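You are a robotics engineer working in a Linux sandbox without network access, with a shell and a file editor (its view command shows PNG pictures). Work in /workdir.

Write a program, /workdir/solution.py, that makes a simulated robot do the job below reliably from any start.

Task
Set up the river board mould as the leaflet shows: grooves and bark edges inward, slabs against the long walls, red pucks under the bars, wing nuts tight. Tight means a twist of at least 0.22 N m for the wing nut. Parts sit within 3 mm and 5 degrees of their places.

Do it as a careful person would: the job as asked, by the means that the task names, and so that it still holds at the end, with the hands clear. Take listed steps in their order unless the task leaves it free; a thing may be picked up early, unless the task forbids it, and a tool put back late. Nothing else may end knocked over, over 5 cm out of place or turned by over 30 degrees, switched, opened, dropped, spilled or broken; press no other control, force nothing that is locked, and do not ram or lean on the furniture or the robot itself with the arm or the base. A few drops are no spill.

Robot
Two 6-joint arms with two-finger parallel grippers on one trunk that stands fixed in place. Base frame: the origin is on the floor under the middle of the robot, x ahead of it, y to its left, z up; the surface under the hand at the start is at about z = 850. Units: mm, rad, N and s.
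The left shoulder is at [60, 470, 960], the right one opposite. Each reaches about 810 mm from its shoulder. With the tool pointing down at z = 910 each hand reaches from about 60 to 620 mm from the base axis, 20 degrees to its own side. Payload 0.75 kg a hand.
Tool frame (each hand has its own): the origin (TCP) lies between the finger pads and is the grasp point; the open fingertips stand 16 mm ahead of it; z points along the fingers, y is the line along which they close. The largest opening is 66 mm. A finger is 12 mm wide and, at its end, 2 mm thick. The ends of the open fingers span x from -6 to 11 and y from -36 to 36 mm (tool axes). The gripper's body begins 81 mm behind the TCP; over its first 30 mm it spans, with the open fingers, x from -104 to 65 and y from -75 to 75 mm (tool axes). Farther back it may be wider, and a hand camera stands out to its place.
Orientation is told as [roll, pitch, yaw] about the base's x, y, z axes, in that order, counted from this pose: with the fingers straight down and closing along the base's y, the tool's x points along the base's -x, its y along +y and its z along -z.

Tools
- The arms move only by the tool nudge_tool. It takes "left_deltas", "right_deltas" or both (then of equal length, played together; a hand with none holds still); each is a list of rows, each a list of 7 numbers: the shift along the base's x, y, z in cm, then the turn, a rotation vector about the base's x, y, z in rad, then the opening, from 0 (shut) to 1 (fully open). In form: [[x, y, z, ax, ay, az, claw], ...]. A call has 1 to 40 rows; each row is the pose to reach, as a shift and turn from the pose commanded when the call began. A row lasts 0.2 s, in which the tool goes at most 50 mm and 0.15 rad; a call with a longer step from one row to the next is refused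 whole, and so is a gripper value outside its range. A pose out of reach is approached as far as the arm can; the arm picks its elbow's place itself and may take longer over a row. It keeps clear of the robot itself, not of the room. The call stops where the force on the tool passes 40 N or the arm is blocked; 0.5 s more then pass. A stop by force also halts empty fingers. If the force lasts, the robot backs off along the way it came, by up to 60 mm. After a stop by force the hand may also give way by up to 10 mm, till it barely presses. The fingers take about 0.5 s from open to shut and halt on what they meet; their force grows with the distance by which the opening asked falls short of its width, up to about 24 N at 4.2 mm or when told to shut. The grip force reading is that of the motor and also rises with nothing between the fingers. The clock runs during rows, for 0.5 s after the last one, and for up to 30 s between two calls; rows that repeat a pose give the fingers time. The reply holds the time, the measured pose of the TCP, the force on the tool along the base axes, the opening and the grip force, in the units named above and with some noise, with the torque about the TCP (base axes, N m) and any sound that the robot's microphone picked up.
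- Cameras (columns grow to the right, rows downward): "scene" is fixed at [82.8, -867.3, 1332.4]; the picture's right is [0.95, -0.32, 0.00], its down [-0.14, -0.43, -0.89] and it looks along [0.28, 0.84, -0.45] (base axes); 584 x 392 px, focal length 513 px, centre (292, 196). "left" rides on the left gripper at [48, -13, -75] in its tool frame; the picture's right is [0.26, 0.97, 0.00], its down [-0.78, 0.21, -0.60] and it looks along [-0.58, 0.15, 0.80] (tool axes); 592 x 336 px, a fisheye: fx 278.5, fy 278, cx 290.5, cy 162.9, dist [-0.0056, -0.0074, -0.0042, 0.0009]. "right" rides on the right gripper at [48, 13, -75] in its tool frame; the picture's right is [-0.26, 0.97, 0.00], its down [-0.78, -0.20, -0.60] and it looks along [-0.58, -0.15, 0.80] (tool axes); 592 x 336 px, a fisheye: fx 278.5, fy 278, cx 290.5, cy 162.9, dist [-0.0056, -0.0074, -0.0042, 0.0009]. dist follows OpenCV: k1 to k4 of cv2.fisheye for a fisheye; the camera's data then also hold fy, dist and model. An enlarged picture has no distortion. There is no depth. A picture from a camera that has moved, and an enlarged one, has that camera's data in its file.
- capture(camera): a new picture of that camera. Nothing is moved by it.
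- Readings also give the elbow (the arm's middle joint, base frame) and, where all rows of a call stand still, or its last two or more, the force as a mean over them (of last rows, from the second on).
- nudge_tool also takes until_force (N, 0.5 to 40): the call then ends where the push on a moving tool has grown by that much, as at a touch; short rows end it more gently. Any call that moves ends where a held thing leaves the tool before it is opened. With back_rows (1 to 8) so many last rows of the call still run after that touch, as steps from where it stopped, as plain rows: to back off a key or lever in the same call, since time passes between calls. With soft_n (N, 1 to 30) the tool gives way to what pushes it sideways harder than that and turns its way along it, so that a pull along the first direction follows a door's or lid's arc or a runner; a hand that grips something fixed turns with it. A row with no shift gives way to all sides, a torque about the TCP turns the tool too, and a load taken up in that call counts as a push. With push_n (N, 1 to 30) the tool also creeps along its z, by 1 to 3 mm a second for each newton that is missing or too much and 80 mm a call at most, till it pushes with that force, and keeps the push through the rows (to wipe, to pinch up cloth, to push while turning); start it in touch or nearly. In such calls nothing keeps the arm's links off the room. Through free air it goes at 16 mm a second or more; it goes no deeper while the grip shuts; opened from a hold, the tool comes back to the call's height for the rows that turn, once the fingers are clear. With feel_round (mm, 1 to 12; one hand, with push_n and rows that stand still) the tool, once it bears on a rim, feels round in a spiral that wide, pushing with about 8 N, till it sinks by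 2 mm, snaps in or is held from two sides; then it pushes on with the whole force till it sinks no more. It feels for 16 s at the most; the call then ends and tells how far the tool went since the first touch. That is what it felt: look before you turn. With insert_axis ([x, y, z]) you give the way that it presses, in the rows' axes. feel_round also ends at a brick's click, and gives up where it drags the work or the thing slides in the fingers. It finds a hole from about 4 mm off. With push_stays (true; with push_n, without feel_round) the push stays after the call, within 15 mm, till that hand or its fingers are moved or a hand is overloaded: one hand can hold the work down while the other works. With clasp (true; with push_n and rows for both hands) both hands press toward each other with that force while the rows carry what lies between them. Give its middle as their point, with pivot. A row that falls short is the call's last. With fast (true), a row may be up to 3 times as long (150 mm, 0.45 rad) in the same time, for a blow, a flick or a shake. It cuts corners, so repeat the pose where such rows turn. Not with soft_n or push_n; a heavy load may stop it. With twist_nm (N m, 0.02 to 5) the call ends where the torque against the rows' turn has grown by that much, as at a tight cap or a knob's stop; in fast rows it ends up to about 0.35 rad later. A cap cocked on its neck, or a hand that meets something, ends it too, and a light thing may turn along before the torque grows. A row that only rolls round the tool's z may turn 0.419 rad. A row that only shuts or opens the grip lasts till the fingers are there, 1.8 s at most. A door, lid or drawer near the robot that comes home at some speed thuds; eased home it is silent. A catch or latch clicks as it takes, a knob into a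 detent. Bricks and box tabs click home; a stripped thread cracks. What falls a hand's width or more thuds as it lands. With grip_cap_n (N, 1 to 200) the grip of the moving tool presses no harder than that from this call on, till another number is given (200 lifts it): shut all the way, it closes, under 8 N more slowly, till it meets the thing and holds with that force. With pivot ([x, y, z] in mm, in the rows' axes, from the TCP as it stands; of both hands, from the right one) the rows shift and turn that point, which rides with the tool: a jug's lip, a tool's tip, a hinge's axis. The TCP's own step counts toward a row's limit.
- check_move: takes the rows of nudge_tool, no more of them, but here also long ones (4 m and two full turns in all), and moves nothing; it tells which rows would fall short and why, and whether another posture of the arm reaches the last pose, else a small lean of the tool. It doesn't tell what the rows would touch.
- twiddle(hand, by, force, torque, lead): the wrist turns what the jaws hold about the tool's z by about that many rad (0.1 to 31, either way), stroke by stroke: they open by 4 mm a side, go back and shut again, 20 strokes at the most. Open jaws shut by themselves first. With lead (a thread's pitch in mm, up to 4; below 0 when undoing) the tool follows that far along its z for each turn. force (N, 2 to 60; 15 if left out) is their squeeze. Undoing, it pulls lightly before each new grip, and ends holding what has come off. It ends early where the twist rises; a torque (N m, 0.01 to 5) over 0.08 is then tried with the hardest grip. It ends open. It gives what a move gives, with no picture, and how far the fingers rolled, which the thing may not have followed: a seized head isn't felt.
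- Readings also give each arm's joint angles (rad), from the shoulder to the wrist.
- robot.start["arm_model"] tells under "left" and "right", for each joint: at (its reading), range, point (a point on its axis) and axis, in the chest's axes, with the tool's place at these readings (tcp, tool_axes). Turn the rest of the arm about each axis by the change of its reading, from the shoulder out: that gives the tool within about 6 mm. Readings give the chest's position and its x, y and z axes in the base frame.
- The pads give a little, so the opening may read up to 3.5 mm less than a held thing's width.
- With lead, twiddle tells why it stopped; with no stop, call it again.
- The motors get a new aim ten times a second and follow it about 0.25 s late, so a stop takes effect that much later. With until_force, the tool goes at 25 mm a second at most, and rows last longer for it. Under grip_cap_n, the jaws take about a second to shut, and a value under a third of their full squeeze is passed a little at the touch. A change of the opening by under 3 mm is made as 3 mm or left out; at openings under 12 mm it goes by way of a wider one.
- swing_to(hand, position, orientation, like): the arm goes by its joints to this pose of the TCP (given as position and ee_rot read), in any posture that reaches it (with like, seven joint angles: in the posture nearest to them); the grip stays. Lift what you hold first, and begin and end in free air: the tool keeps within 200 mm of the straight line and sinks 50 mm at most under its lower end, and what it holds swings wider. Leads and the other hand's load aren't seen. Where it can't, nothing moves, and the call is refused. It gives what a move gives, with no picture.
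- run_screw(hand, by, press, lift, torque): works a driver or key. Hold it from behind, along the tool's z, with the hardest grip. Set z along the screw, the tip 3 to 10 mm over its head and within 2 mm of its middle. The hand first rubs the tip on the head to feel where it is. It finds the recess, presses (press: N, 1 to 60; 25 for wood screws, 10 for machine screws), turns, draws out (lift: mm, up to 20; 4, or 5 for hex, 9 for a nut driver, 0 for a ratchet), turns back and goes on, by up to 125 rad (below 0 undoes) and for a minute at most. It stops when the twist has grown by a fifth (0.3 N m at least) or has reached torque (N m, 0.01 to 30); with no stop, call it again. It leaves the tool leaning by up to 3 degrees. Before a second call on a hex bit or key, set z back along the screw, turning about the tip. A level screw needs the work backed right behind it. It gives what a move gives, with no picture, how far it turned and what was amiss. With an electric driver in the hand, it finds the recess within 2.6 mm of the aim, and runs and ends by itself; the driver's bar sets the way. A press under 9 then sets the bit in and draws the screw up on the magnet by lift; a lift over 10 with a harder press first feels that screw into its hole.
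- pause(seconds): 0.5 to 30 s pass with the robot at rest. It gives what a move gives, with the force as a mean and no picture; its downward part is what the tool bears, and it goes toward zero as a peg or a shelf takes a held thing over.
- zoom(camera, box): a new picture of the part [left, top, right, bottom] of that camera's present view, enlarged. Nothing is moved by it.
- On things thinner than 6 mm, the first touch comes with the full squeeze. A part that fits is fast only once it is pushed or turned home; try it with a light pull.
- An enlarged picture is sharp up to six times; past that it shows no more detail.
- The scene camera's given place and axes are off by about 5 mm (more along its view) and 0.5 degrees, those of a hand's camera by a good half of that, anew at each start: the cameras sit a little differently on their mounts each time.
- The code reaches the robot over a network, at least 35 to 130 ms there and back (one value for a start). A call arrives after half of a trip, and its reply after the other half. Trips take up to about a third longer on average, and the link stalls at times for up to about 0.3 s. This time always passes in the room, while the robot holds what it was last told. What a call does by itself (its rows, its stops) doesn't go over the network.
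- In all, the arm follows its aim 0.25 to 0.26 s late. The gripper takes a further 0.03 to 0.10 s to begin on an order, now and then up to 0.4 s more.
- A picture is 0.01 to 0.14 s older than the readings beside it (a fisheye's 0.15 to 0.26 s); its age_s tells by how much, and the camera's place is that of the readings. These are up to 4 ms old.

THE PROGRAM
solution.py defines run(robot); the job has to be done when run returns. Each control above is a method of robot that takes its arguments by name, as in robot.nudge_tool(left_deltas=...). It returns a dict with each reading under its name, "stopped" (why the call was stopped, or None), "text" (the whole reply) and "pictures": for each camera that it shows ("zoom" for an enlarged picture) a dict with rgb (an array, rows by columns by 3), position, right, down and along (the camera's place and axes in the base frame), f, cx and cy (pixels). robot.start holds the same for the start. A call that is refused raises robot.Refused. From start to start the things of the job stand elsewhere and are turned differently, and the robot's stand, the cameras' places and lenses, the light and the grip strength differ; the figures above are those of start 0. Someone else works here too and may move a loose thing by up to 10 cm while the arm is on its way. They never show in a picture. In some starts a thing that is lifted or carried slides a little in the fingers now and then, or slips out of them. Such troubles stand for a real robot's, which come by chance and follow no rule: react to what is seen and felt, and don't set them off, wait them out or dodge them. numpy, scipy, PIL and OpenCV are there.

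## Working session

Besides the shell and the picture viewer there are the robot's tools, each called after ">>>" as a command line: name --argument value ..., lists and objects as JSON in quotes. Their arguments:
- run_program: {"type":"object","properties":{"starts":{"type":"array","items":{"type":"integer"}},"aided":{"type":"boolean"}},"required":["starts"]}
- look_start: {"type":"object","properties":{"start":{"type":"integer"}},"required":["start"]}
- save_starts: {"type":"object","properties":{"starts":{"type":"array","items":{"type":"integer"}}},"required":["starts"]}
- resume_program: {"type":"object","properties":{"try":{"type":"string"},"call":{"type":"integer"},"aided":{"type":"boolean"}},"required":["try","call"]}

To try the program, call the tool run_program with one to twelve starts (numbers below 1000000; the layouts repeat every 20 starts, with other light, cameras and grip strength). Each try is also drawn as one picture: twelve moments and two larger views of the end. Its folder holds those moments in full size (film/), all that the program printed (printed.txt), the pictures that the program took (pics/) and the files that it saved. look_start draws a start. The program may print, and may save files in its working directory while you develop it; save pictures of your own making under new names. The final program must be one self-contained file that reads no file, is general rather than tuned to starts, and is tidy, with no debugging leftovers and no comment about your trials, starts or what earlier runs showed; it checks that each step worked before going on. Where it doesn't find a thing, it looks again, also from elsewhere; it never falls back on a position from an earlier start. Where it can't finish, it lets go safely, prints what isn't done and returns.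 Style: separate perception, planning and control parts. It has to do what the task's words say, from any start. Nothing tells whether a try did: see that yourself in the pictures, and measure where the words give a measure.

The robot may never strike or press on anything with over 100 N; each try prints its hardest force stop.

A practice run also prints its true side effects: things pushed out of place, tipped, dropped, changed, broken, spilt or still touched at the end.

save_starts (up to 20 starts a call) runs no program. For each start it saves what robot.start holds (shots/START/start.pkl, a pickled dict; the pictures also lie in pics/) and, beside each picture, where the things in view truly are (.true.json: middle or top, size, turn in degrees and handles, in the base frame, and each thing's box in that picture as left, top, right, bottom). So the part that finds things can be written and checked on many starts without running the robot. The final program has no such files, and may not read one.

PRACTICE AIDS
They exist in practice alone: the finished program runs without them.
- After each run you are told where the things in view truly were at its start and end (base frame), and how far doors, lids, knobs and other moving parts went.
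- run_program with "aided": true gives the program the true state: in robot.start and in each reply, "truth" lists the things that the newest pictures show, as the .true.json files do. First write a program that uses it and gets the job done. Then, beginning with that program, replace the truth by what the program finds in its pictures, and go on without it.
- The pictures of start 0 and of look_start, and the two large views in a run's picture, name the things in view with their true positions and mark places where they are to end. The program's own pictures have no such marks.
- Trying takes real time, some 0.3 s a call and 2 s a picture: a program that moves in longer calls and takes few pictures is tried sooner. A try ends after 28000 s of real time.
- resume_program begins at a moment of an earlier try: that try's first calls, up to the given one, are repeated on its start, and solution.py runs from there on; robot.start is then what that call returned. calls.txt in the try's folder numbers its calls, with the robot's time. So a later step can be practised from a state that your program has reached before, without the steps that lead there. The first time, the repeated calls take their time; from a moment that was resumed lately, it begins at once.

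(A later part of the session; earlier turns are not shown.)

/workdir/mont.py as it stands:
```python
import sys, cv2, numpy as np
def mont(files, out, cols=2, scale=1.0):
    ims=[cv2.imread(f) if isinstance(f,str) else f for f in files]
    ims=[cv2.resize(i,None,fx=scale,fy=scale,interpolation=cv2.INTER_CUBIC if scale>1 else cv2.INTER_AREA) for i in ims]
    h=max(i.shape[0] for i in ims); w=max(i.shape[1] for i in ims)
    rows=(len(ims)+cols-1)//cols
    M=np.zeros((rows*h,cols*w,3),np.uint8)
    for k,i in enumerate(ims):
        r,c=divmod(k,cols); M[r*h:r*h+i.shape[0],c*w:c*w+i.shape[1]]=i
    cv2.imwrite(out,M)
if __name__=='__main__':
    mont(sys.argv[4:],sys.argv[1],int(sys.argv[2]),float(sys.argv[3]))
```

```bash
cd /workdir && W=150 ./lr 034_start25 41 126 "home [1-9]\| CK \| fit \|seek"; ./rc 034_start25 114 124; python3 mont.py tmp/a.png 4 0.5 runs/034_start22/snap/{0077,0084,0088,0090}_see.jpg runs/034_start25/snap/{0059,0068,0118,0122}_see.jpg
```

```text
[41 88s] learn right 0.77 811 [0.2 -0.3 -0. 0. 0. -0.]
[41 88s] learn right 0.85 1102 [-0.1 0.1 -0.1 0. 0. -0.]
[41 88s] learn right 0.82 724 [0.1 -0.1 0.1 -0. 0. -0.]
[41 88s] learn right 0.82 623 [0.1 -0.2 0. 0. -0. -0.]
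[41 88s] learn right 0.77 544 [-0.1 0.2 0.1 0.1 -0. -0.]
[41 88s] learn right 0.69 334 [-0. -0.1 -0.1 -0. 0. 0.]
[41 88s] learn right 0.71 254 [0.1 0. 0.3 0.1 -0. 0.]
[41 88s] learn right 0.87 367 [-0.1 0.1 0.2 0. 0. 0.1]
[41 88s] learn right 0.82 502 [0. 0. -0.1 -0. 0. -0.]
[41 88s] learn left 0.9 817 [0.3 -0.2 -0.3 0. 0.1 0.]
[41 88s] learn left 0.87 1039 [-0.5 0. 0.2 0. -0.1 -0.]
[41 88s] learn left 0.93 612 [-0.1 0.1 -0.2 0. -0. 0.]
[41 88s] learn left 0.85 584 [-0. 0.3 0.6 -0.1 -0.1 -0.]
[41 88s] learn left 0.82 550 [-0. 0. -0.1 -0. -0. 0.]
[41 88s] learn left 0.81 976 [0.2 -0. 0. -0.1 -0.1 -0.]
[41 88s] learn left 0.78 243 [0. 0.1 -0.1 0. -0. 0.]
[41 88s] learn left 0.77 253 [0.1 0.3 0.1 -0. -0. 0.]
[41 88s] learn left 0.94 84 [-0.1 -0. 0. -0. 0. 0.]
[41 88s] learn left 0.48 21 [0. 0. -0. 0. -0. 0.]
[41 88s] learn right 0.77 895 [0. -0. 0.1 0. 0. 0.]
[41 88s] learn right 0.83 1193 [0.1 -0. -0.1 -0. 0. -0.]
[41 88s] learn right 0.82 916 [-0. 0. -0.1 -0. 0. -0.]
[41 88s] learn right 0.82 622 [-0. -0. 0. 0. -0. -0.]
[41 88s] learn right 0.78 813 [0.1 0.2 0.1 0. -0. 0.]
[41 88s] learn right 0.77 593 [0.1 -0.1 -0.1 -0. 0. 0.]
[41 88s] learn right 0.78 552 [0.1 -0.1 0.2 0. -0. 0.]
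[41 88s] learn right 0.86 601 [-0.1 0.1 0. 0. 0. 0.]
[41 88s] learn right 0.8 722 [0. 0. -0.1 -0. 0. -0.]
[41 88s] learn left 0.86 884 [0.1 -0.1 -0.3 -0. 0. 0.]
[41 88s] learn left 0.85 1236 [-0.1 -0.1 0.3 0.1 -0. -0.]
[41 88s] learn left 0.93 613 [-0.1 -0. -0.1 -0. 0. -0.]
[41 88s] learn left 0.81 864 [-0.3 -0. 0.1 -0. -0. -0.]
[41 88s] learn left 0.8 633 [-0. -0. -0.1 0. -0. 0.]
[41 88s] learn left 0.72 1366 [0.3 0.6 0.1 -0.1 -0. -0.]
[41 88s] learn left 0.77 413 [0. 0.3 0. 0. 0. 0.1]
[41 88s] learn left 0.69 429 [0.1 0.4 0.2 -0. -0. 0.]
[41 88s] learn left 0.72 295 [-0.1 0.1 0. 0. 0. 0.]
[41 88s] learn left 0.63 286 [0.2 0.3 0.1 0. -0. 0.1]
[41 88s] === move LW left place 5.7 [-30. 0. 28.] lean 35
[43 120s] saw LW 0.92 [0.22 -1.97 -0.01 -0. 0. -0.34]
[43 120s] home 0 [3.75 -2.65 -9.2] 0.5
[45 124s] home 0 [-0.18 -1.25 8.3] 1.7
[47 126s] shut 24.7 25.0 skew 0.4
[49 128s] saw LW 0.73 [-0.37 0.94 -0.42 0.13 -0.02 0.53]
[49 128s] release cost 0.7625483098398551
[51 134s] saw LW 0.69 [1.02 -1.06 0.93 -0.17 -0.26 0.02]
[53 138s] saw LW 0.71 [-0.01 0.1 0.01 -0.04 -0.01 0.02]
[53 138s] home 0 [-0.37 1.24 -2.04 -0.25 1.23 -3.01] 0.5
[57 143s] misses [0.55 -0.39 -4.1 0.54 -0.39 -4.58]
[58 144s] misses [0.38 1.46 1.75 -0.35 1.52 1.83]
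[58 144s] misses [0.38 1.46 1.75 -0.35 1.52 1.83]
[60 150s] slips [0.69 0.1 0.08 0.07 0.05 0.45 0.12 0.08 0.07 0.08 0.74 0.08 0.09 0.08 0.06 0.42 0.26 0.08 0.07 0.05 0.28 0.09 0.1 0.09 0.05 0.4 0.1 0.
[60 150s] saw LW 0.63 [0.14 0.81 -0.75 1.79 -0.32 0.01]
[60 150s] misses [-0.13 0.63 5.89 -0.02 0.48 12.68]
[62 155s] misses [-1.87 1.49 -0.58 -1.9 1.48 -2.39]
[63 155s] slips [0.54 0.13 0.1 0.08 0.06 0.37 0.11 0.07 0.07 0.04 0.46 0.16 0.13 0.07 0.07 0.3 0.14 0.08 0.05 0.05 0.27 0.09 0.09 0.14 0.05 0.34 0.09 
[63 155s] saw LW 0.62 [-0.88 -0.23 -0.31 0.1 0.19 -0.2]
[63 155s] misses [-1.28 1.74 -0.39 -0.74 1.69 -1.96]
[64 156s] misses [-1.34 2.02 0.07 -0.96 1.97 -2.36]
[65 156s] slips [0.63 0.11 0.11 0.06 0.06 0.36 0.12 0.07 0.07 0.06 0.47 0.11 0.11 0.12 0.07 0.3 0.13 0.07 0.06 0.06 0.3 0.08 0.08 0.07 0.05 0.36 0.08 
[65 156s] saw LW 0.61 [-0.06 0. -0.11 0.37 -0. -0.11]
[65 156s] misses [-1.42 2.03 -0.33 -0.74 1.96 -1.73]
[66 158s] misses [-1.49 2.5 0.07 -1.21 2.46 -2.48]
[67 158s] slips [0.61 0.1 0.1 0.06 0.07 0.37 0.11 0.08 0.07 0.06 0.45 0.11 0.13 0.14 0.05 0.3 0.13 0.07 0.05 0.05 0.35 0.12 0.11 0.12 0.07 0.33 0.1 0.
[67 158s] saw LW 0.64 [-0.14 0.12 -0.09 0.34 0.06 -0.15]
[67 158s] misses [-1.56 2.39 -0.31 -0.87 2.32 -1.93]
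[68 161s] misses [-1.7 2.87 0.52 -1.47 2.82 -2.94]
[69 161s] slips [0.53 0.12 0.09 0.06 0.06 0.38 0.12 0.07 0.07 0.07 0.45 0.12 0.09 0.08 0.06 0.3 0.13 0.08 0.06 0.04 0.37 0.11 0.09 0.09 0.09 0.35 0.09
[69 161s] saw LW 0.52 [-0.26 0.26 -0.24 0.72 0.05 -0.14]
[69 161s] misses [-1.63 2.62 -0.25 -1.01 2.56 -1.69]
[69 161s] !!! SETBACK the part does not go down
[72 166s] saw LW 0.7 [0.08 0.53 -0. 0.04 -0.13 -0.01]
[72 166s] release cost 0.9258701064277612
[74 170s] saw LW 0.66 [0.18 0.09 -0.13 0.09 -0.06 0.04]
[76 171s] saw LW 0.66 [0.01 0.02 -0.06 0.03 -0. -0.01]
[76 171s] home 0 [1.91 -0.22 -4.12 2.77 -0.08 -3.9] 0.3
[79 175s] misses [-0.46 0.42 -0.56 -0.83 0.36 -1.78]
[80 175s] saw LW 0.67 [-0. 0.09 -0.14 0.21 0.01 0.02]
[80 175s] misses [-0.43 0.33 -0.72 -0.85 0.26 -1.34]
[84 180s] saw LW 0.81 [-0.09 0.67 0.11 0.02 0.01 0.01]
[84 180s] placed [-0.78 0.62 0.11 -0.01 0.02 0.61]
[87 187s] === move LW left place 0.3 [0. -0. 28.] lean 10
[89 194s] saw LW 0.95 [-0.47 0.34 0.11 0.04 0. -0.]
[89 194s] home 0 [-2.68 1.13 -14.33] 1.2
[91 198s] home 0 [-0.54 1.62 -1.41] 0.3
[92 199s] shut 24.7 25.0 skew 0.2
[94 202s] saw LW 0.88 [-0.09 -0.33 0.43 -0.15 -0. 0.08]
[94 202s] release cost 0.13745746139676857
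[96 205s] saw LW 0.95 [-0.14 -0.18 0.02 -0.02 0.07 -0.03]
[98 208s] saw LW 0.91 [-0.06 0.05 -0.01 -0. 0.02 0.03]
[98 208s] home 0 [-1.17 2.46 -2.89 -0.39 2.38 -3.31] 0.3
[99 210s] misses [-0.45 0.63 -3.97 -0.23 0.6 -4.46]
[100 211s] misses [-0.66 0.22 2.06 -0.29 0.18 2.97]
[101 212s] misses [-0.59 0.17 4.34 -0.28 0.13 5.87]
[103 218s] saw LW 0.91 [-0.03 0.05 -0.02 0.01 0.02 0.01]
[103 218s] misses [-0.11 0.7 8.3 -0.22 0.69 10.79]
[105 223s] misses [0.49 0.23 0.11 0.55 0.22 -0.37]
[105 223s] misses [0.49 0.23 0.11 0.55 0.22 -0.37]
[109 227s] saw LW 0.97 [0.02 0.28 0.07 0.02 -0.01 -0.04]
[109 227s] placed [0.03 -0.24 0.07 0.01 0.02 0.03]
[109 227s] === move LW left stop 14.6 [15. -0. 28.] lean 38
[111 233s] saw LW 0.71 [0.43 -0.4 -0.01 -0.01 0.01 -0.15]
[111 233s] home 0 [2.86 -0.9 -4.09] 0.7
[113 236s] home 0 [0.21 1.23 -3.81] 0.4
[116 240s] shut 25.2 25.0 skew 24.3
[118 242s] saw LW 0.71 [-0.19 -0.91 1.52 -0.07 -2.32 -1.09]
[118 242s] release cost 0.576367986428932
[119 245s] STOPPED nudge_tool stopped in row 10 (left hand): the force on the tool passed its limit at 40 N (the readings are from after the stop); th
[119 245s] !!! SETBACK stopped in row 10 (left hand): the force on the tool passed its limit at 40 N (the readings are from after the stop); the comma
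[122 248s] saw LW 0.71 [0.17 -1.03 0.65 -1.87 -0.83 -0.16]
[122 248s] release cost 0.5025972162903314
[123 250s] STOPPED nudge_tool stopped in row 7 (left hand): the force on the tool passed its limit at 40 N (the readings are from after the stop); the
[123 250s] !!! SETBACK stopped in row 7 (left hand): the force on the tool passed its limit at 40 N (the readings are from after the stop); the comman
[126 253s] saw LW 0.73 [0.03 0.04 0.09 -0.14 -0.12 0.02]
[126 253s] release cost 0.4971109752106822
114 0 cmd -0.52 -0.43 0.48 -0.40 0.87 -1.76 | ang -0.52 -0.41 0.49 -0.40 0.87 -1.76 | bias -1 -2 -5 4 4 -7 | F -6 3 -0
115 0 cmd -0.52 -0.42 0.48 -0.40 0.87 -1.76 | ang -0.52 -0.40 0.49 -0.41 0.86 -1.75 | bias -1 0 -4 3 2 -6 | F -0 1 0
116 0 cmd -0.52 -0.42 0.48 -0.40 0.87 -1.76 | ang -0.52 -0.41 0.49 -0.41 0.87 -1.75 | bias -1 1 -6 4 4 -8 | F 0 -1 3
117 0 cmd -0.52 -0.47 0.41 -0.39 0.92 -1.79 | ang -0.52 -0.42 0.43 -0.39 0.93 -1.79 | bias -1 1 -6 4 4 -8 | F 0 0 -4
120 0 cmd -0.55 -0.47 0.44 -0.35 1.02 -1.93 | ang -0.55 -0.44 0.39 -0.34 1.04 -1.94 | bias -1 3 -6 4 3 -7 | F -8 5 -5
121 0 cmd -0.55 -0.50 0.34 -0.33 1.08 -1.97 | ang -0.55 -0.46 0.27 -0.32 1.13 -1.98 | bias -1 3 -6 4 3 -7 | F -9 5 -4
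124 0 cmd -0.59 -0.45 0.43 -0.32 1.08 -2.06 | ang -0.58 -0.41 0.40 -0.32 1.11 -2.06 | bias -1 17 68 -7 -30 11 | F 15 -10 -2[ WARN:0@0.020] global loadsave.cpp:275 findDecoder imread_('runs/034_start25/snap/0059_see.jpg'): can't open/read file: check file path/integrity
[ WARN:0@0.020] global loadsave.cpp:275 findDecoder imread_('runs/034_start25/snap/0068_see.jpg'): can't open/read file: check file path/integrity
Traceback (most recent call last):
  File "/workdir/mont.py", line 12, in <module>
    mont(sys.argv[4:],sys.argv[1],int(sys.argv[2]),float(sys.argv[3]))
    ~~~~^^^^^^^^^^^^^^^^^^^^^^^^^^^^^^^^^^^^^^^^^^^^^^^^^^^^^^^^^^^^^^
  File "/workdir/mont.py", line 4, in mont
    ims=[cv2.resize(i,None,fx=scale,fy=scale,interpolation=cv2.INTER_CUBIC if scale>1 else cv2.INTER_AREA) for i in ims]
         ~~~~~~~~~~^^^^^^^^^^^^^^^^^^^^^^^^^^^^^^^^^^^^^^^^^^^^^^^^^^^^^^^^^^^^^^^^^^^^^^^^^^^^^^^^^^^^^^^
cv2.error: OpenCV(4.12.0) /io/opencv/modules/imgproc/src/resize.cpp:4208: error: (-215:Assertion failed) !ssize.empty() in function 'resize'
```

View /workdir/tmp/a.png

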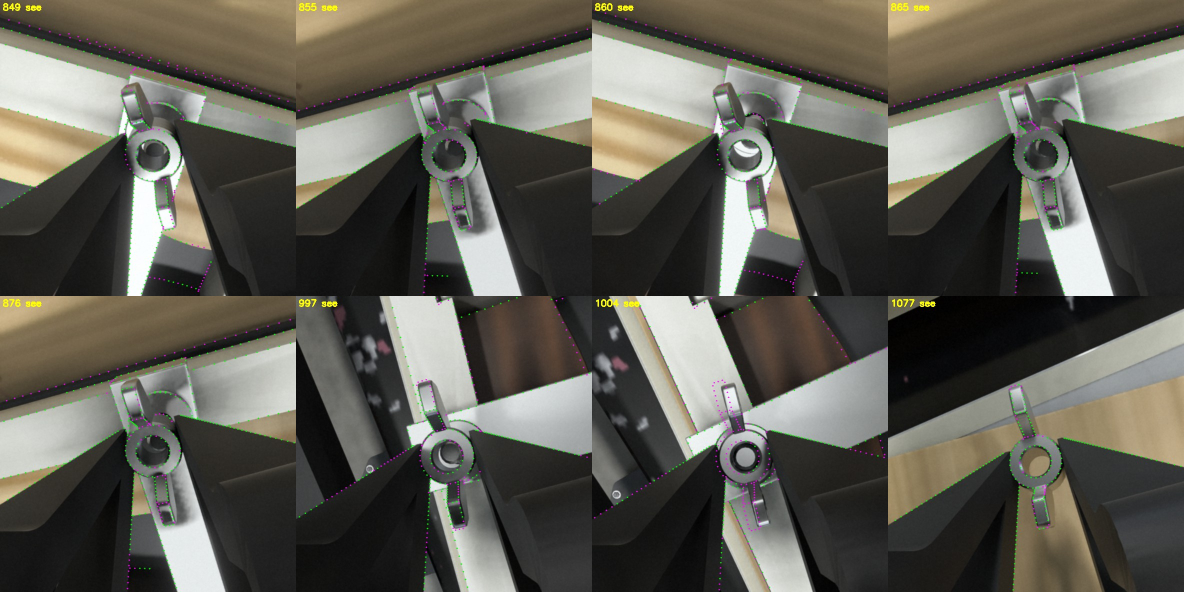

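```bash
cd /workdir && ls runs/034_start22/snap | sed -n 18,40p | paste -sd' '; ls runs/034_start25/snap | paste -sd' ' | cut -c1-1200; python3 mont.py tmp/a.png 4 0.5 runs/034_start22/snap/{0077,0084,0088,0090}_see.jpg runs/034_start25/snap/{0053,0069,0118,0122}_see.jpg; sed -n 84,87p runs/034_start22/calls.txt | cut -c1-900
```

```text
0105_look.jpg 0107_see.jpg 0114_see.jpg 0116_see.jpg 0118_see.jpg 0124_see.jpg 0127_see.jpg 0129_see.jpg 0135_see.jpg 0138_see.jpg 0140_see.jpg 0147_see.jpg 0153_see.jpg 0156_see.jpg 0161_see.jpg 0164_see.jpg 0166_see.jpg 0179_see.jpg 0182_see.jpg 0187_see.jpg 0189_see.jpg 0194_see.jpg 0197_see.jpg
0043_see.jpg 0049_see.jpg 0051_see.jpg 0053_see.jpg 0060_see.jpg 0063_see.jpg 0065_see.jpg 0067_see.jpg 0069_see.jpg 0072_see.jpg 0074_see.jpg 0076_see.jpg 0080_see.jpg 0084_see.jpg 0087_look.jpg 0089_see.jpg 0094_see.jpg 0096_see.jpg 0098_see.jpg 0103_see.jpg 0109_see.jpg 0111_see.jpg 0118_see.jpg 0122_see.jpg 0126_see.jpg 0128_see.jpg 0130_see.jpg 0139_see.jpg 0142_see.jpg 0148_see.jpg 0150_see.jpg 0152_see.jpg 0163_see.jpg 0169_see.jpg 0171_see.jpg 0178_see.jpg 0181_see.jpg 0183_see.jpg 0201_see.jpg 0204_see.jpg 0206_see.jpg 0222_see.jpg 0225_see.jpg 0228_see.jpg 0237_look.jpg 0239_look.jpg 0241_look.jpg 0243_see.jpg 0251_see.jpg 0254_see.jpg 0256_see.jpg 0272_see.jpg 0275_see.jpg 0277_see.jpg 0293_see.jpg 0299_see.jpg 0301_see.jpg 0310_see.jpg 0313_see.jpg 0315_see.jpg 0317_see.jpg 0327_see.jpg 0330_see.jpg 0338_see.jpg 0340_see.jpg 0341_see.jpg 0343_see.jpg 0358_see.jpg 0361_see.jpg 0363_see.jpg 0365_see.jpg 0367_see.jpg 0370_see.jpg 0372_see.jpg 0374_see.jpg 0383_see.jpg 0386_look.jpg 0388_see.jpg 0395_see.jpg 0397_see.jpg 0399_see.jpg 0417_see.jpg 0420_see.jpg 0424_see.jpg 0426_see.jpg 0434_see.jpg 0436_see.jpg 0438_see.jpg 0453_see.jpg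 0459_see.jpg 0461_see.jpg 0473_see.jpg
84 205.2 s zoom
85 207.6 s nudge_tool
86 208.6 s nudge_tool
87 210.1 s nudge_tool
```

View /workdir/tmp/a.png

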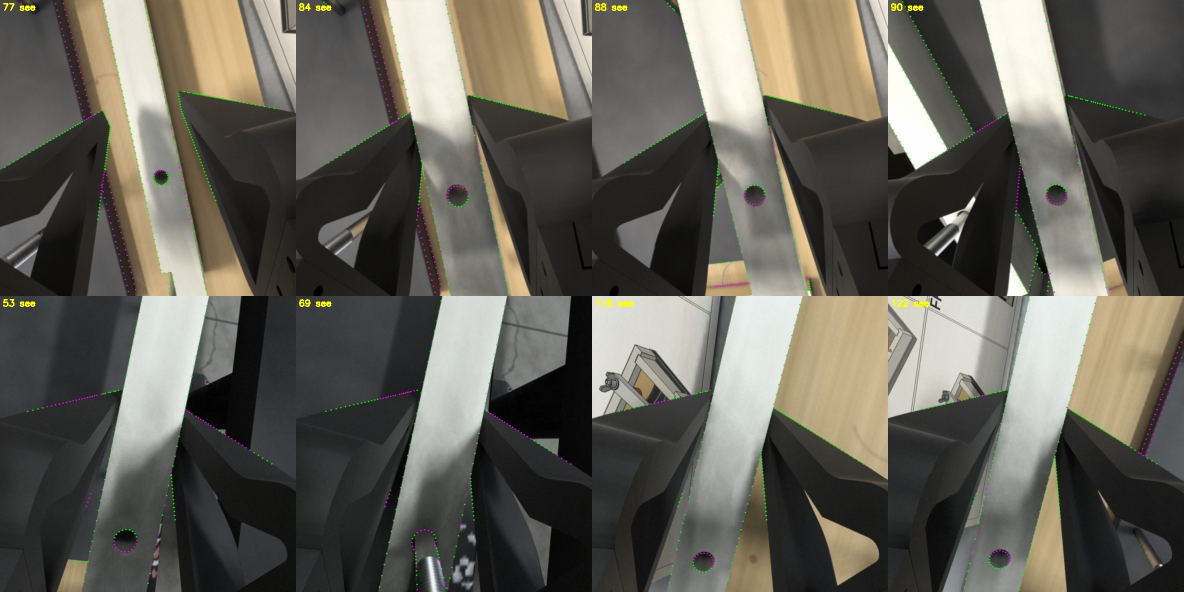

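```bash
cd /workdir && ls runs/034_start22/snap | sed -n 1,18p | paste -sd' '; python3 mont.py tmp/a.png 2 0.9 runs/034_start22/snap/{0077,0084,0088,0090}_see.jpg;  W=200 ./lr 034_start22 65 107 "home [1-9]\| CK \|seek" | grep fit
```

```text
0043_see.jpg 0048_see.jpg 0050_see.jpg 0052_see.jpg 0058_see.jpg 0061_see.jpg 0065_see.jpg 0067_see.jpg 0072_look.jpg 0074_look.jpg 0077_see.jpg 0084_see.jpg 0088_see.jpg 0090_see.jpg 0092_see.jpg 0098_see.jpg 0102_see.jpg 0105_look.jpg
[65 156s] fit right [0.7 266.] [0.01 -0.04 0.06 -0. -0.03 -0.06] [LW 0.68]
[67 161s] fit right [0.57 233.] [0.01 0. -0. -0. 0. 0.] [LW 0.01]
[67 161s] fit right [0.71 234.] [-0.44 0.03 -0.15 -0. 0.01 0.02] [LW 0.19]
[72 174s] fit right [0.89 501.] [0.07 0.01 0.21 0.03 -0.01 -0.02] [plate 0.89, bar 0.74, walnut 0.85, ash 0.75]
[74 179s] fit right [0.88 352.] [-0.17 0.03 0.05 0.02 0. 0.01] [plate 0.88, walnut 0.82, EW 0.65]
[74 179s] fit right [0.91 798.] [0.04 0.01 0.12 0.01 -0.02 -0.02] [plate 0.89, bar 0.71, walnut 0.94, ash 0.78, LW 0.89]
[74 179s] fit right [0.87 595.] [-0.1 0.06 0.1 0.01 0. -0.01] [plate 0.88, walnut 0.88, EW 0.64, LW 0.81]
[77 195s] fit right [0.92 256.] [0.25 0.06 0.27 0.02 0. -0.02] [plate 0.19, LW 0.86]
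[84 205s] fit right [0.67 234.] [0.05 0.07 0.05 0.02 0.01 -0.02] [plate 0.58, LW 0.72]
[88 210s] fit right [0.83 204.] [0.09 -0.06 -0.04 0. -0.01 0.] [LW 0.70]
[90 214s] fit right [0.83 254.] [0.17 -0.03 -0.18 -0.03 -0.01 -0.01] [LW 0.88, LW 0.71]
[92 216s] fit right [0.84 227.] [-0.02 -0.02 0.02 -0. 0. 0.] [LW 0.84, LW 0.71]
[98 222s] fit right [0.85 203.] [-0.04 -0.01 0.04 -0. 0. 0.] [LW 0.98, LW 0.72]
[102 227s] fit right [0.8 372.] [-0.04 -0.02 -0.04 0.04 -0.01 -0.01] [LW 0.87, LW 0.84]
[105 235s] fit right [0.85 1100.] [-0.14 0.21 -0.21 0.02 0.04 0.03] [plate 0.72, LW 0.97, bar 0.64, bar 0.67, walnut 0.79, LW 0.90]
[107 242s] fit right [0.8 412.] [0.08 0.04 -0. 0.03 -0.04 -0.01] [LW 0.85, LW 0.87]
```

View /workdir/tmp/a.png

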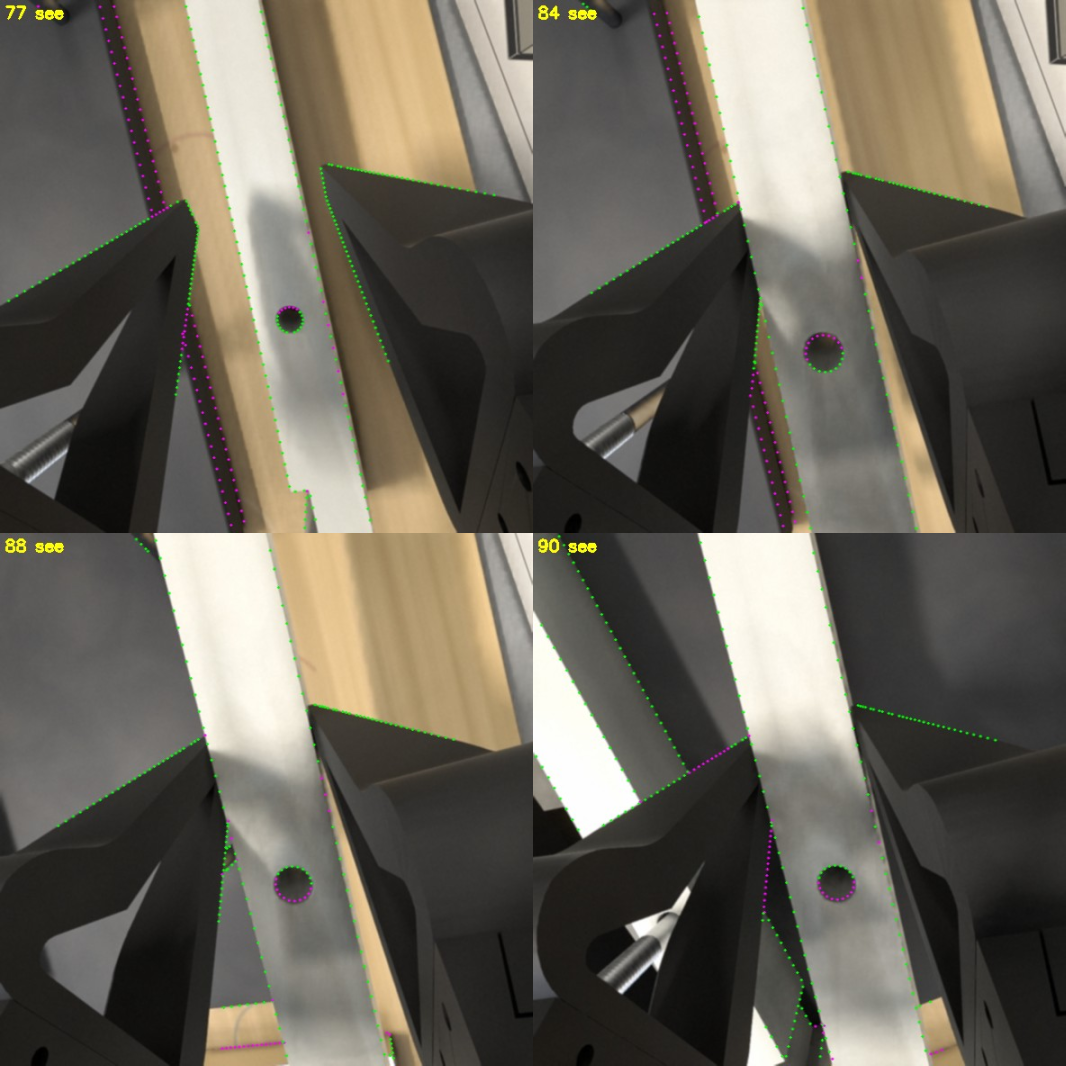

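```bash
cd /workdir && X="home [1-9]\| CK \| fit \|seek\|learn\|slide"; W=130 ./lr 034_start25 169 241 "$X"; W=130 ./lr 034_start25 299 328 "$X";  W=130 ./lr 034_start25 340 368 "$X"; python3 mont.py tmp/a.png 4 0.5 runs/034_start25/snap/{0183,0201,0206,0222,0225,0301,0310,0358,0361,0367}_see.jpg runs/034_start25/snap/{0237,0241}_look.jpg
```

```text
[169 319s] saw LW 0.51 [-3.96 -0.02 -0.01 -0. -0. 1.01]
[169 319s] placed [0.41 -3.88 -0.01 0. -0. 1.]
[169 319s] === move EW left place 0.8 [-0. -0. 20.] lean 16
[171 325s] saw EW 0.89 [1.61 -0.54 -0.14 -0.02 0.03 -0.11]
[171 325s] home 0 [8.79 1.08 -15.91] 4.6
[173 329s] home 0 [3.09 1.29 -7.09] 0.4
[176 333s] shut 19.2 20.0 skew 0.3
[178 335s] saw EW 0.77 [0.5 -0.3 -0.11 0.12 -0.81 0.05]
[178 335s] release cost 0.18375588335136045
[181 346s] slips [0.71 0.17 0.19 0.19 0.24 0.19 0.24 0.22 0.2 0.71 0.18 0.71 0.19]
[181 346s] saw EW 0.72 [3.46 -0.48 2.49 -0.06 0.17 -0.04]
[183 350s] saw EW 0.77 [0.08 -0.03 0.22 -0.1 -0.24 0.03]
[183 350s] home 0 [2.65 -1.81 -3.89 2.97 1.07 -3.15] 1.1
[201 374s] slips [0.68 0.84 0.14 0.4 0.22 0.26 0.25 0.7 0.22 0.68 0.23 0.66 0.65]
[201 374s] saw EW 0.87 [2.59 -0.05 1.04 -0.95 -9.98 0.05]
[201 374s] misses [-13.82 10.63 25. -10.75 8.24 -7.46]
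[202 375s] misses [-14.65 11.03 25.27 -11.66 5.72 -7.82]
[204 377s] saw EW 0.84 [0.15 0.08 0.13 -0.04 -0.02 -0.01]
[206 381s] saw EW 0.8 [0.17 0.14 0.05 0.01 0.01 0.01]
[206 381s] home 0 [-1.42 -0.42 -1.51 -1.33 0.6 -1.94] 0.4
[222 402s] slips [0.67 0.26 0.13 0.65 0.11 0.25 0.23 0.21 0.68 0.67 0.67 0.66 0.2]
[222 402s] saw EW 0.68 [-3.9 0.39 -5.21 -0.02 -0.83 -0.11]
[222 402s] misses [-7.01 6.73 20.17 -7.11 4.22 13.62]
[224 406s] misses [-2.02 2.65 -14.65 -2.09 0.42 -20.33]
[225 406s] slips [0.14 0.41 0.17 0.24 0.13 0.52 0.16 0.63 0.44 0.14 0.39 0.37 0.39]
[225 406s] !!! SETBACK lost a EW
[228 410s] slips [0.16 0.18 0.14 0.61 0.1 0.43 0.22 0.14 0.18 0.16 0.25 0.17 0.18]
[230 422s] home 0 [-0.15 3.89 -2.83] 3.9
[241 446s] refind [0.8]
[241 446s] found EW [467.04 483.26 859.11] 175.33968625130854 [0.01 0.03 1.]
[241 446s] === move EW left place 0.8 [-0. -0. 20.] lean 16
[299 538s] saw EW 0.48 [-0.3 1.64 -0.1 -0.01 -0. 0.45]
[299 538s] placed [-0.42 0. -0.1 0. -0.01 0.27]
[299 538s] === move EW left place 5.5 [-25. -0. 20.] lean 32
[301 543s] saw EW 0.86 [-2.74 -2.2 -0.2 0.14 0.06 2.02]
[301 543s] home 0 [-0.65 -4.99 -13.08] 1.3
[303 547s] home 0 [3.23 -1.62 -2.86] 0.6
[308 553s] shut 19.4 20.0 skew 0.4
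[310 556s] slips [0.09 0.07 0.21 0.09 0.2 0.13 0.2 0.14 0.06 0.09 0.07 0.07 0.1]
[310 556s] !!! SETBACK lost a EW
[313 559s] slips [0.44 0.17 0.13 0.12 0.12 0.13 0.21 0.17 0.08 0.44 0.19 0.29 0.28]
[313 559s] saw EW 0.42 [4.03 1.74 7.32 1.17 -3.24 0.25]
[313 559s] release cost 0.654406204797214
[315 566s] slips [0.59 0.4 0.35 0.13 0.34 0.09 0.07 0.23 0.07 0.59 0.19 0.3 0.25]
[315 566s] saw EW 0.57 [0.12 0.09 -0.12 -0.03 0.14 0.]
[317 569s] slips [0.47 0.29 0.29 0.11 0.29 0.1 0.09 0.26 0.06 0.47 0.17 0.29 0.33]
[317 569s] saw EW 0.44 [-0.11 0.07 -0.35 -0.02 -0.14 -0.03]
[317 569s] home 0 [4.47 0.13 1.11 4.15 2.5 4.99] 2.0
[323 577s] misses [-0.45 -0.03 0.36 -0.65 1.25 -0.11]
[323 577s] misses [-0.45 -0.03 0.36 -0.65 1.25 -0.11]
[327 582s] saw EW 0.77 [0.02 0.74 -0.12 -0. -0. 0.18]
[327 582s] placed [-0.6 0.15 -0.12 0. -0. -0.64]
[328 584s] === move EW left place 4.6 [-25. -0. 20.] lean 30
[340 600s] saw EW 0.85 [0.23 0.08 0.16 -0.03 -0.19 -0.]
[341 600s] saw EW 0.83 [0.06 -0.08 0.07 -0.04 -0.05 -0.]
[343 605s] saw EW 0.76 [-0.05 -0.32 -0.06 0.06 0.05 -0.08]
[343 605s] home 0 [-1.47 2.6 -10.42 -1.55 0.93 -11.16] 1.1
[358 626s] saw EW 0.72 [0.82 -0.14 0.12 0.04 0.27 -0.]
[358 626s] misses [0.07 0.8 19.77 0.05 0.58 18.94]
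[360 629s] misses [-1.26 0.57 0.59 -1.24 0.65 -1.66]
[361 629s] saw EW 0.78 [-0.18 0.06 0.23 -0.05 -0.06 0.]
[361 629s] misses [-1.08 0.52 0.46 -1.06 0.59 -1.98]
[362 630s] misses [-1.12 0.55 0.59 -1.09 0.68 -1.87]
[363 630s] saw EW 0.78 [-0.01 0.03 0.07 -0.04 0.01 -0.]
[363 630s] misses [-1.11 0.52 0.5 -1.08 0.65 -1.92]
[364 632s] misses [-1.28 0.53 0.59 -1.23 0.81 -2.16]
[365 632s] saw EW 0.78 [-0.02 0.03 0.05 -0.02 0.22 -0.01]
[365 632s] misses [-1.26 0.49 0.23 -1.22 0.79 -1.89]
[366 633s] misses [-1.46 0.61 0.88 -1.36 1.43 -2.8]
[367 633s] saw EW 0.75 [0.07 0.1 0.05 0.02 0.8 0.04]
[367 633s] misses [-1.5 0.57 -0.29 -1.44 1.27 -1.71]
[367 633s] !!! SETBACK the part does not go down
```

View /workdir/tmp/a.png

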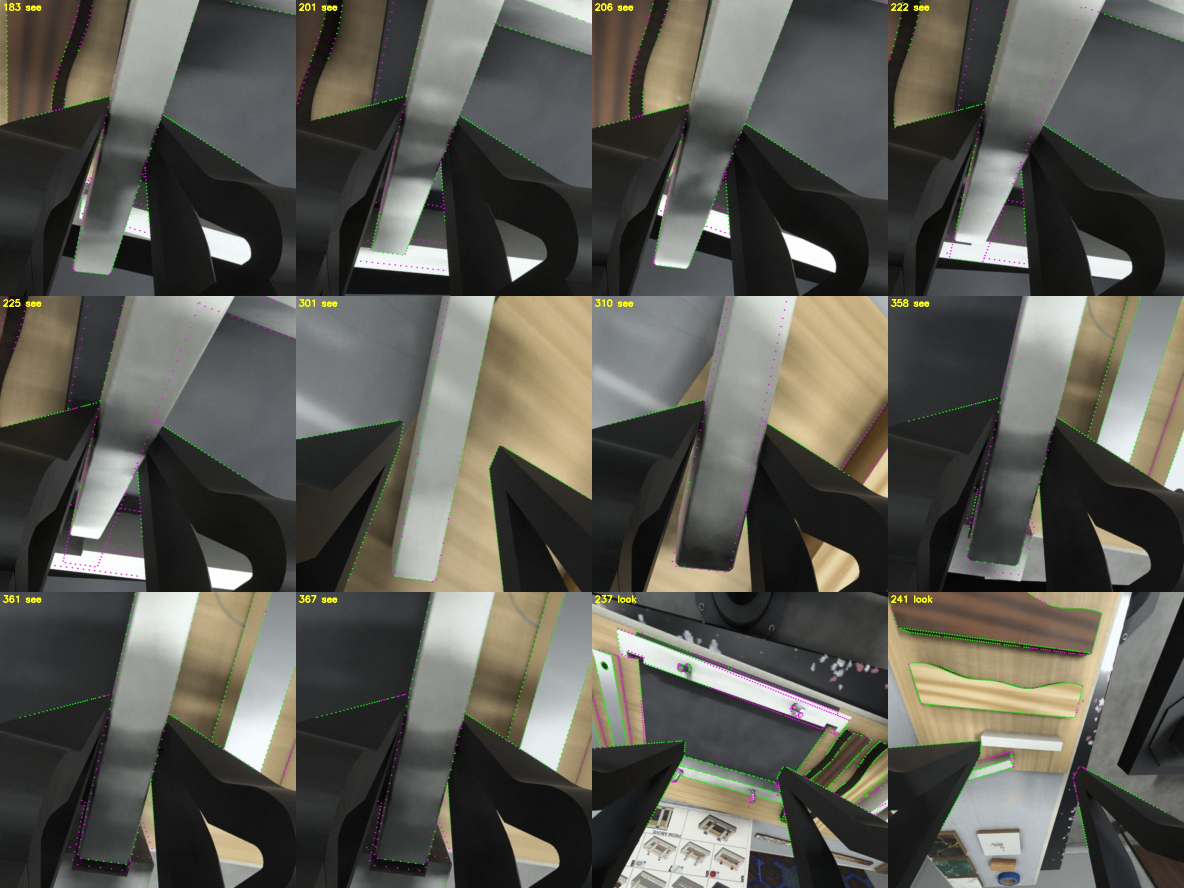

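```bash
cd /workdir && X="home [1-9]\| CK \|seek\|learn\|slide"; W=170 ./lr 034_start21 337 356 "$X"; W=170 ./lr 034_start22 421 440 "$X" | grep -v "home\|misses";  W=170 ./lr 034_start25 606 612 "$X"; python3 mont.py tmp/a.png 3 0.6 runs/034_start21/snap/{0340,0341}_see.jpg runs/034_start22/snap/{0424,0425}_see.jpg runs/034_start25/snap/{0610,0611}_see.jpg; grep -n "def evenly_supported" -A14 src/g_search.py; sed -n '/^class Fit/,$p' src/d_vision.py
```

```text
[338 699s] fit left [0.79 204.] [-0.02 0.11 -0.14 0.01 0.01 0.] [puck 0.81, washer 0.59]
[338 699s] saw puck 0.81 [0.06 0.06 0.86 -0.19 -0.14 -0.03]
[338 699s] release cost 1.1734736662956353
[340 705s] fit left [0.58 231.] [0.02 -0.01 -0. 0.02 -0. -0.03] [ash 0.35, puck 0.72]
[340 705s] saw puck 0.72 [-0. 0.03 -0.13 -0. -0.05 -0.03]
[341 705s] fit left [0.59 233.] [0. -0.01 -0. 0.01 -0. -0.] [ash 0.35, puck 0.70]
[341 705s] saw puck 0.7 [0.02 0. -0.01 -0.02 -0.05 -0.]
[341 705s] !!! SETBACK lost a plate
[344 714s] home 0 [2.85 2.13 -6.65] 1.1
[351 738s] fit left [0.8 1307.] [0.09 -0.04 -0.06 -0.06 -0.04 0.02] [plate 0.83, LW 0.82, LW 0.93, bar 0.70, bar 0.63, walnut 0.84, ash 0.57, puck 0.73, EW 0.91, EW 0.90]
[354 746s] fit right [0.75 725.] [-0.01 -0.05 0.04 -0.03 0.04 -0.01] [plate 0.46, LW 0.89, bar 0.74, bar 0.82, nut 0.69]
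[356 751s] fit right [0.79 1257.] [-0.04 0.18 -0.08 0.04 0.04 0.] [plate 0.75, LW 0.95, LW 0.78, bar 0.84, bar 0.83, walnut 0.87, EW 0.90, washer 0.69, washer 0.75, nut 0
[356 751s] refind [0.88]
[356 751s] found puck [313.43 -194.32 862.] 0.3697876524336297 [0. 0. 1.]
[356 751s] fit right [0.76 761.] [0.01 -0.03 0.07 -0.03 0.02 -0.01] [plate 0.47, LW 0.89, bar 0.75, bar 0.82, nut 0.69]
[356 751s] fit right [0.79 1294.] [0.01 0.08 -0.06 0.03 0.02 0.01] [plate 0.75, LW 0.95, LW 0.79, bar 0.83, bar 0.83, walnut 0.87, EW 0.88, washer 0.69, washer 0.76, nut 
[356 751s] === move puck left place 4.9 [0. 0. 7.] lean 40
[422 793s] fit right [0.88 120.] [0.01 -0.03 -0.01 -0. -0. -0.] [puck 0.78]
[422 793s] saw puck 0.78 [-0.77 0.37 0.2 0.06 -0.27 0.04]
[422 793s] release cost 0.9674761809490885
[424 799s] fit right [0.63 305.] [-0.12 0.11 -0.1 0.01 0.02 0.01] [ash 0.45, puck 0.77, EW 0.28, LW 0.29]
[424 799s] saw puck 0.77 [-0.18 0.1 -0.07 0.01 0.03 0.02]
[425 799s] fit right [0.65 302.] [-0.04 -0.03 0.03 0.01 -0.01 -0.] [puck 0.77, EW 0.28, LW 0.43]
[425 799s] saw puck 0.77 [-0.03 -0.02 0.06 0.03 -0.05 -0.]
[425 799s] !!! SETBACK lost a plate
[436 827s] fit right [0.79 1192.] [0.01 -0.02 -0.22 0.01 0.01 0.] [plate 0.75, LW 0.83, bar 0.61, bar 0.65, walnut 0.62, ash 0.53, EW 0.91, EW 0.88, LW 0.55]
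[438 832s] fit right [0.85 718.] [0.05 0.04 0.08 0.03 -0.01 -0.02] [bar 0.88, bar 0.83, washer 0.90, washer 0.94, nut 0.87, nut 0.82, nut 0.78]
[440 838s] fit right [0.8 944.] [0.08 -0.19 0.06 0.11 -0.04 0.04] [plate 0.59, bar 0.79, bar 0.81, washer 0.94, washer 0.99, nut 0.81, nut 0.85, nut 0.81, LW 0.61]
[440 838s] refind [0.86]
[440 838s] found puck [566.29 -386.18 862.] 1.238288777976211 [0. 0. 1.]
[440 838s] fit right [0.83 782.] [0.03 0.05 0.04 0.03 -0.02 -0.] [bar 0.87, bar 0.83, washer 0.91, nut 0.86, nut 0.83, nut 0.79]
[440 838s] fit right [0.81 980.] [0.07 -0.18 0.08 0.09 -0.03 0.03] [plate 0.62, bar 0.79, bar 0.81, washer 0.95, washer 0.98, nut 0.81, nut 0.86, nut 0.81, LW 0.69]
[440 838s] === move puck right place 1.7 [0. -0. 7.] lean 35
[606 1060s] shut 28.1 29.8 skew 0.8
[608 1062s] fit left [0.73 204.] [0.11 -0.01 -0.12 0. -0.01 -0.] [puck 0.72]
[608 1062s] saw puck 0.72 [0.47 -0.16 0.98 -0.11 0.64 0.]
[608 1062s] release cost 0.15158433726172532
[610 1066s] fit left [0.8 226.] [-0.06 0.01 -0.07 0. 0.01 -0.] [LW 0.49, puck 0.81]
[610 1066s] saw puck 0.81 [-0.03 0.02 0.04 -0.1 0.01 -0.01]
[611 1066s] fit left [0.82 229.] [-0. 0.01 0.08 -0. -0. -0.] [LW 0.50, puck 0.80]
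[611 1066s] saw puck 0.8 [0. 0. 0.08 -0.04 -0.01 -0.]
[611 1066s] !!! SETBACK lost a plate
139:def evenly_supported(fit, body):
140-    """The share of a body's edges that the pictures bear out, with a say for the short ones too."""
141-    hits, directions = [], []
142-    for edges in fit.edges:
143-        mine = edges.owner == edges.bodies.index(body)
144-        hits.append(np.minimum(edges.matched(edges.linearised([])[0], 1.5)[1][mine] / 0.5, 1))
145-        directions.append(np.abs(edges.tangents[mine]) @ (np.ptp(body.shape.corners, axis=0) > 100))
146-    if sum(map(len, hits)) < 12:
147-        return 0.0
148-    hits, lengthwise = np.concatenate(hits), np.concatenate(directions) > 0.7
149-    return float(np.mean([hits[group].mean() for group in (lengthwise, ~lengthwise) if group.any()]))
150-
151-
152-def tried(kind, T, shots, others, tilt):
153-    """A guess of a part's pose, settled on the shots that see it best, and how well they bear it out."""
class Fit:
    """Moves the free frames, within their joint covariance, until the bodies' edges lie on the
    edges in the views. The other bodies only hide things."""

    def __init__(self, views, bodies, frames, covariance, others=(), gap=5.0):
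        self.views, self.bodies, self.others, self.gap = views, list(bodies), list(others), gap
        self.frames, self.covariance = list(frames), covariance
        self.priors = [frame.T.copy() for frame in self.frames]
        self.information = self.stiffness = np.linalg.inv(covariance)
        self.edges = []

    def _sample(self, reach=None):
        self.edges = [e for e in (Edges(v, self.bodies, self.others, self.gap) for v in self.views) if len(e)]
        for edges in self.edges:
            rates = edges.linearised(self.frames)[1]
            expected = np.sqrt(np.einsum('ij,jk,ik->i', rates, self.covariance, rates))
            edges.search(reach or np.clip(2.5 * np.percentile(expected, 80), 6, 70))

    def strayed(self):
        return np.concatenate([step_between(T, frame.T) for T, frame in zip(self.priors, self.frames)])

    def _move(self, steps):
        for frame, step in zip(self.frames, steps.reshape(-1, 6)):
            frame.T = stepped(frame.T, step)

    def hunt(self, tries=700):
        """A wide search by annealed random steps, for starts that are many pixels off."""
        self._sample()
        if not self.edges:
            return self
        rates = np.vstack([e.linearised(self.frames)[1] for e in self.edges])
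        found, strength = (np.vstack([getattr(e, name) for e in self.edges]) for name in ('found', 'strength'))
        random = np.random.default_rng(0)
        some = random.permutation(len(rates))[:400]
        rates, found, strength = rates[some], found[some], strength[some]
        grid, strayed = np.arange(-80, 81), self.strayed()
        steps = random.multivariate_normal(-strayed, self.covariance, 2 * tries)
        steps[0] = 0
        scatter = np.median(np.std(steps @ rates.T, 0))
        for width in np.geomspace(max(scatter / 3, 1.6), 1.5, 7):
            table = (strength[..., None] / (1 + ((grid - found[..., None]) / width) ** 2)).max(1)
            table -= table[:, 60:101].mean(1, keepdims=True) * 0.5
            at = np.clip(np.rint(steps @ rates.T).astype(int) + 80, 0, 160)
            cost = np.einsum('ij,jk,ik->i', steps + strayed, self.stiffness, steps + strayed)
            scores = table[np.arange(len(rates)), at].mean(1) - 0.002 * cost
            elite = steps[np.argsort(-scores)[:tries // 16]]
            jitter = np.linalg.inv(self.stiffness * 2 + rates.T @ rates / len(rates) * (3 / width ** 2))
            steps = np.vstack([elite, np.repeat(elite, 15, 0)
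                               + random.multivariate_normal(np.zeros(len(jitter)), jitter, 15 * len(elite))])
        self._move(elite[0])
        return self

    def settle(self, widths=(3.0, 1.5, 1.0)):
        """Robust least squares on the nearest edges."""
        for width in widths:
            self._sample(max(4, 2.5 * width))
            for _ in range(5):
                self.information, pull = self.stiffness.copy(), -self.stiffness @ self.strayed()
                for edges in self.edges:
                    offsets, rates = edges.linearised(self.frames)
                    misses, weights = edges.matched(offsets, width)
                    weights = weights / (2 * width) ** 2
                    self.information += rates.T @ (rates * weights[:, None])
                    pull += rates.T @ (weights * misses)
                self._move(np.linalg.solve(self.information, pull))
        return self

    def leave_out(self, bodies):
        """Settle again without the edges of some bodies, which then only hide things."""
        self.bodies, self.others = [body for body in self.bodies if body not in bodies], self.others + bodies
        return self.settle()

    def support(self, body=None):
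        """The share of the visible samples that found their edge, and their number."""
        hits = [e.matched(e.linearised([])[0], 1.5)[1][[body in (None, e.bodies[i]) for i in e.owner]]
                for e in self.edges]
        hits = np.concatenate(hits) if hits else np.zeros(0)
        return (float(np.minimum(hits / 0.5, 1).mean()) if len(hits) else 0.0), len(hits)
```

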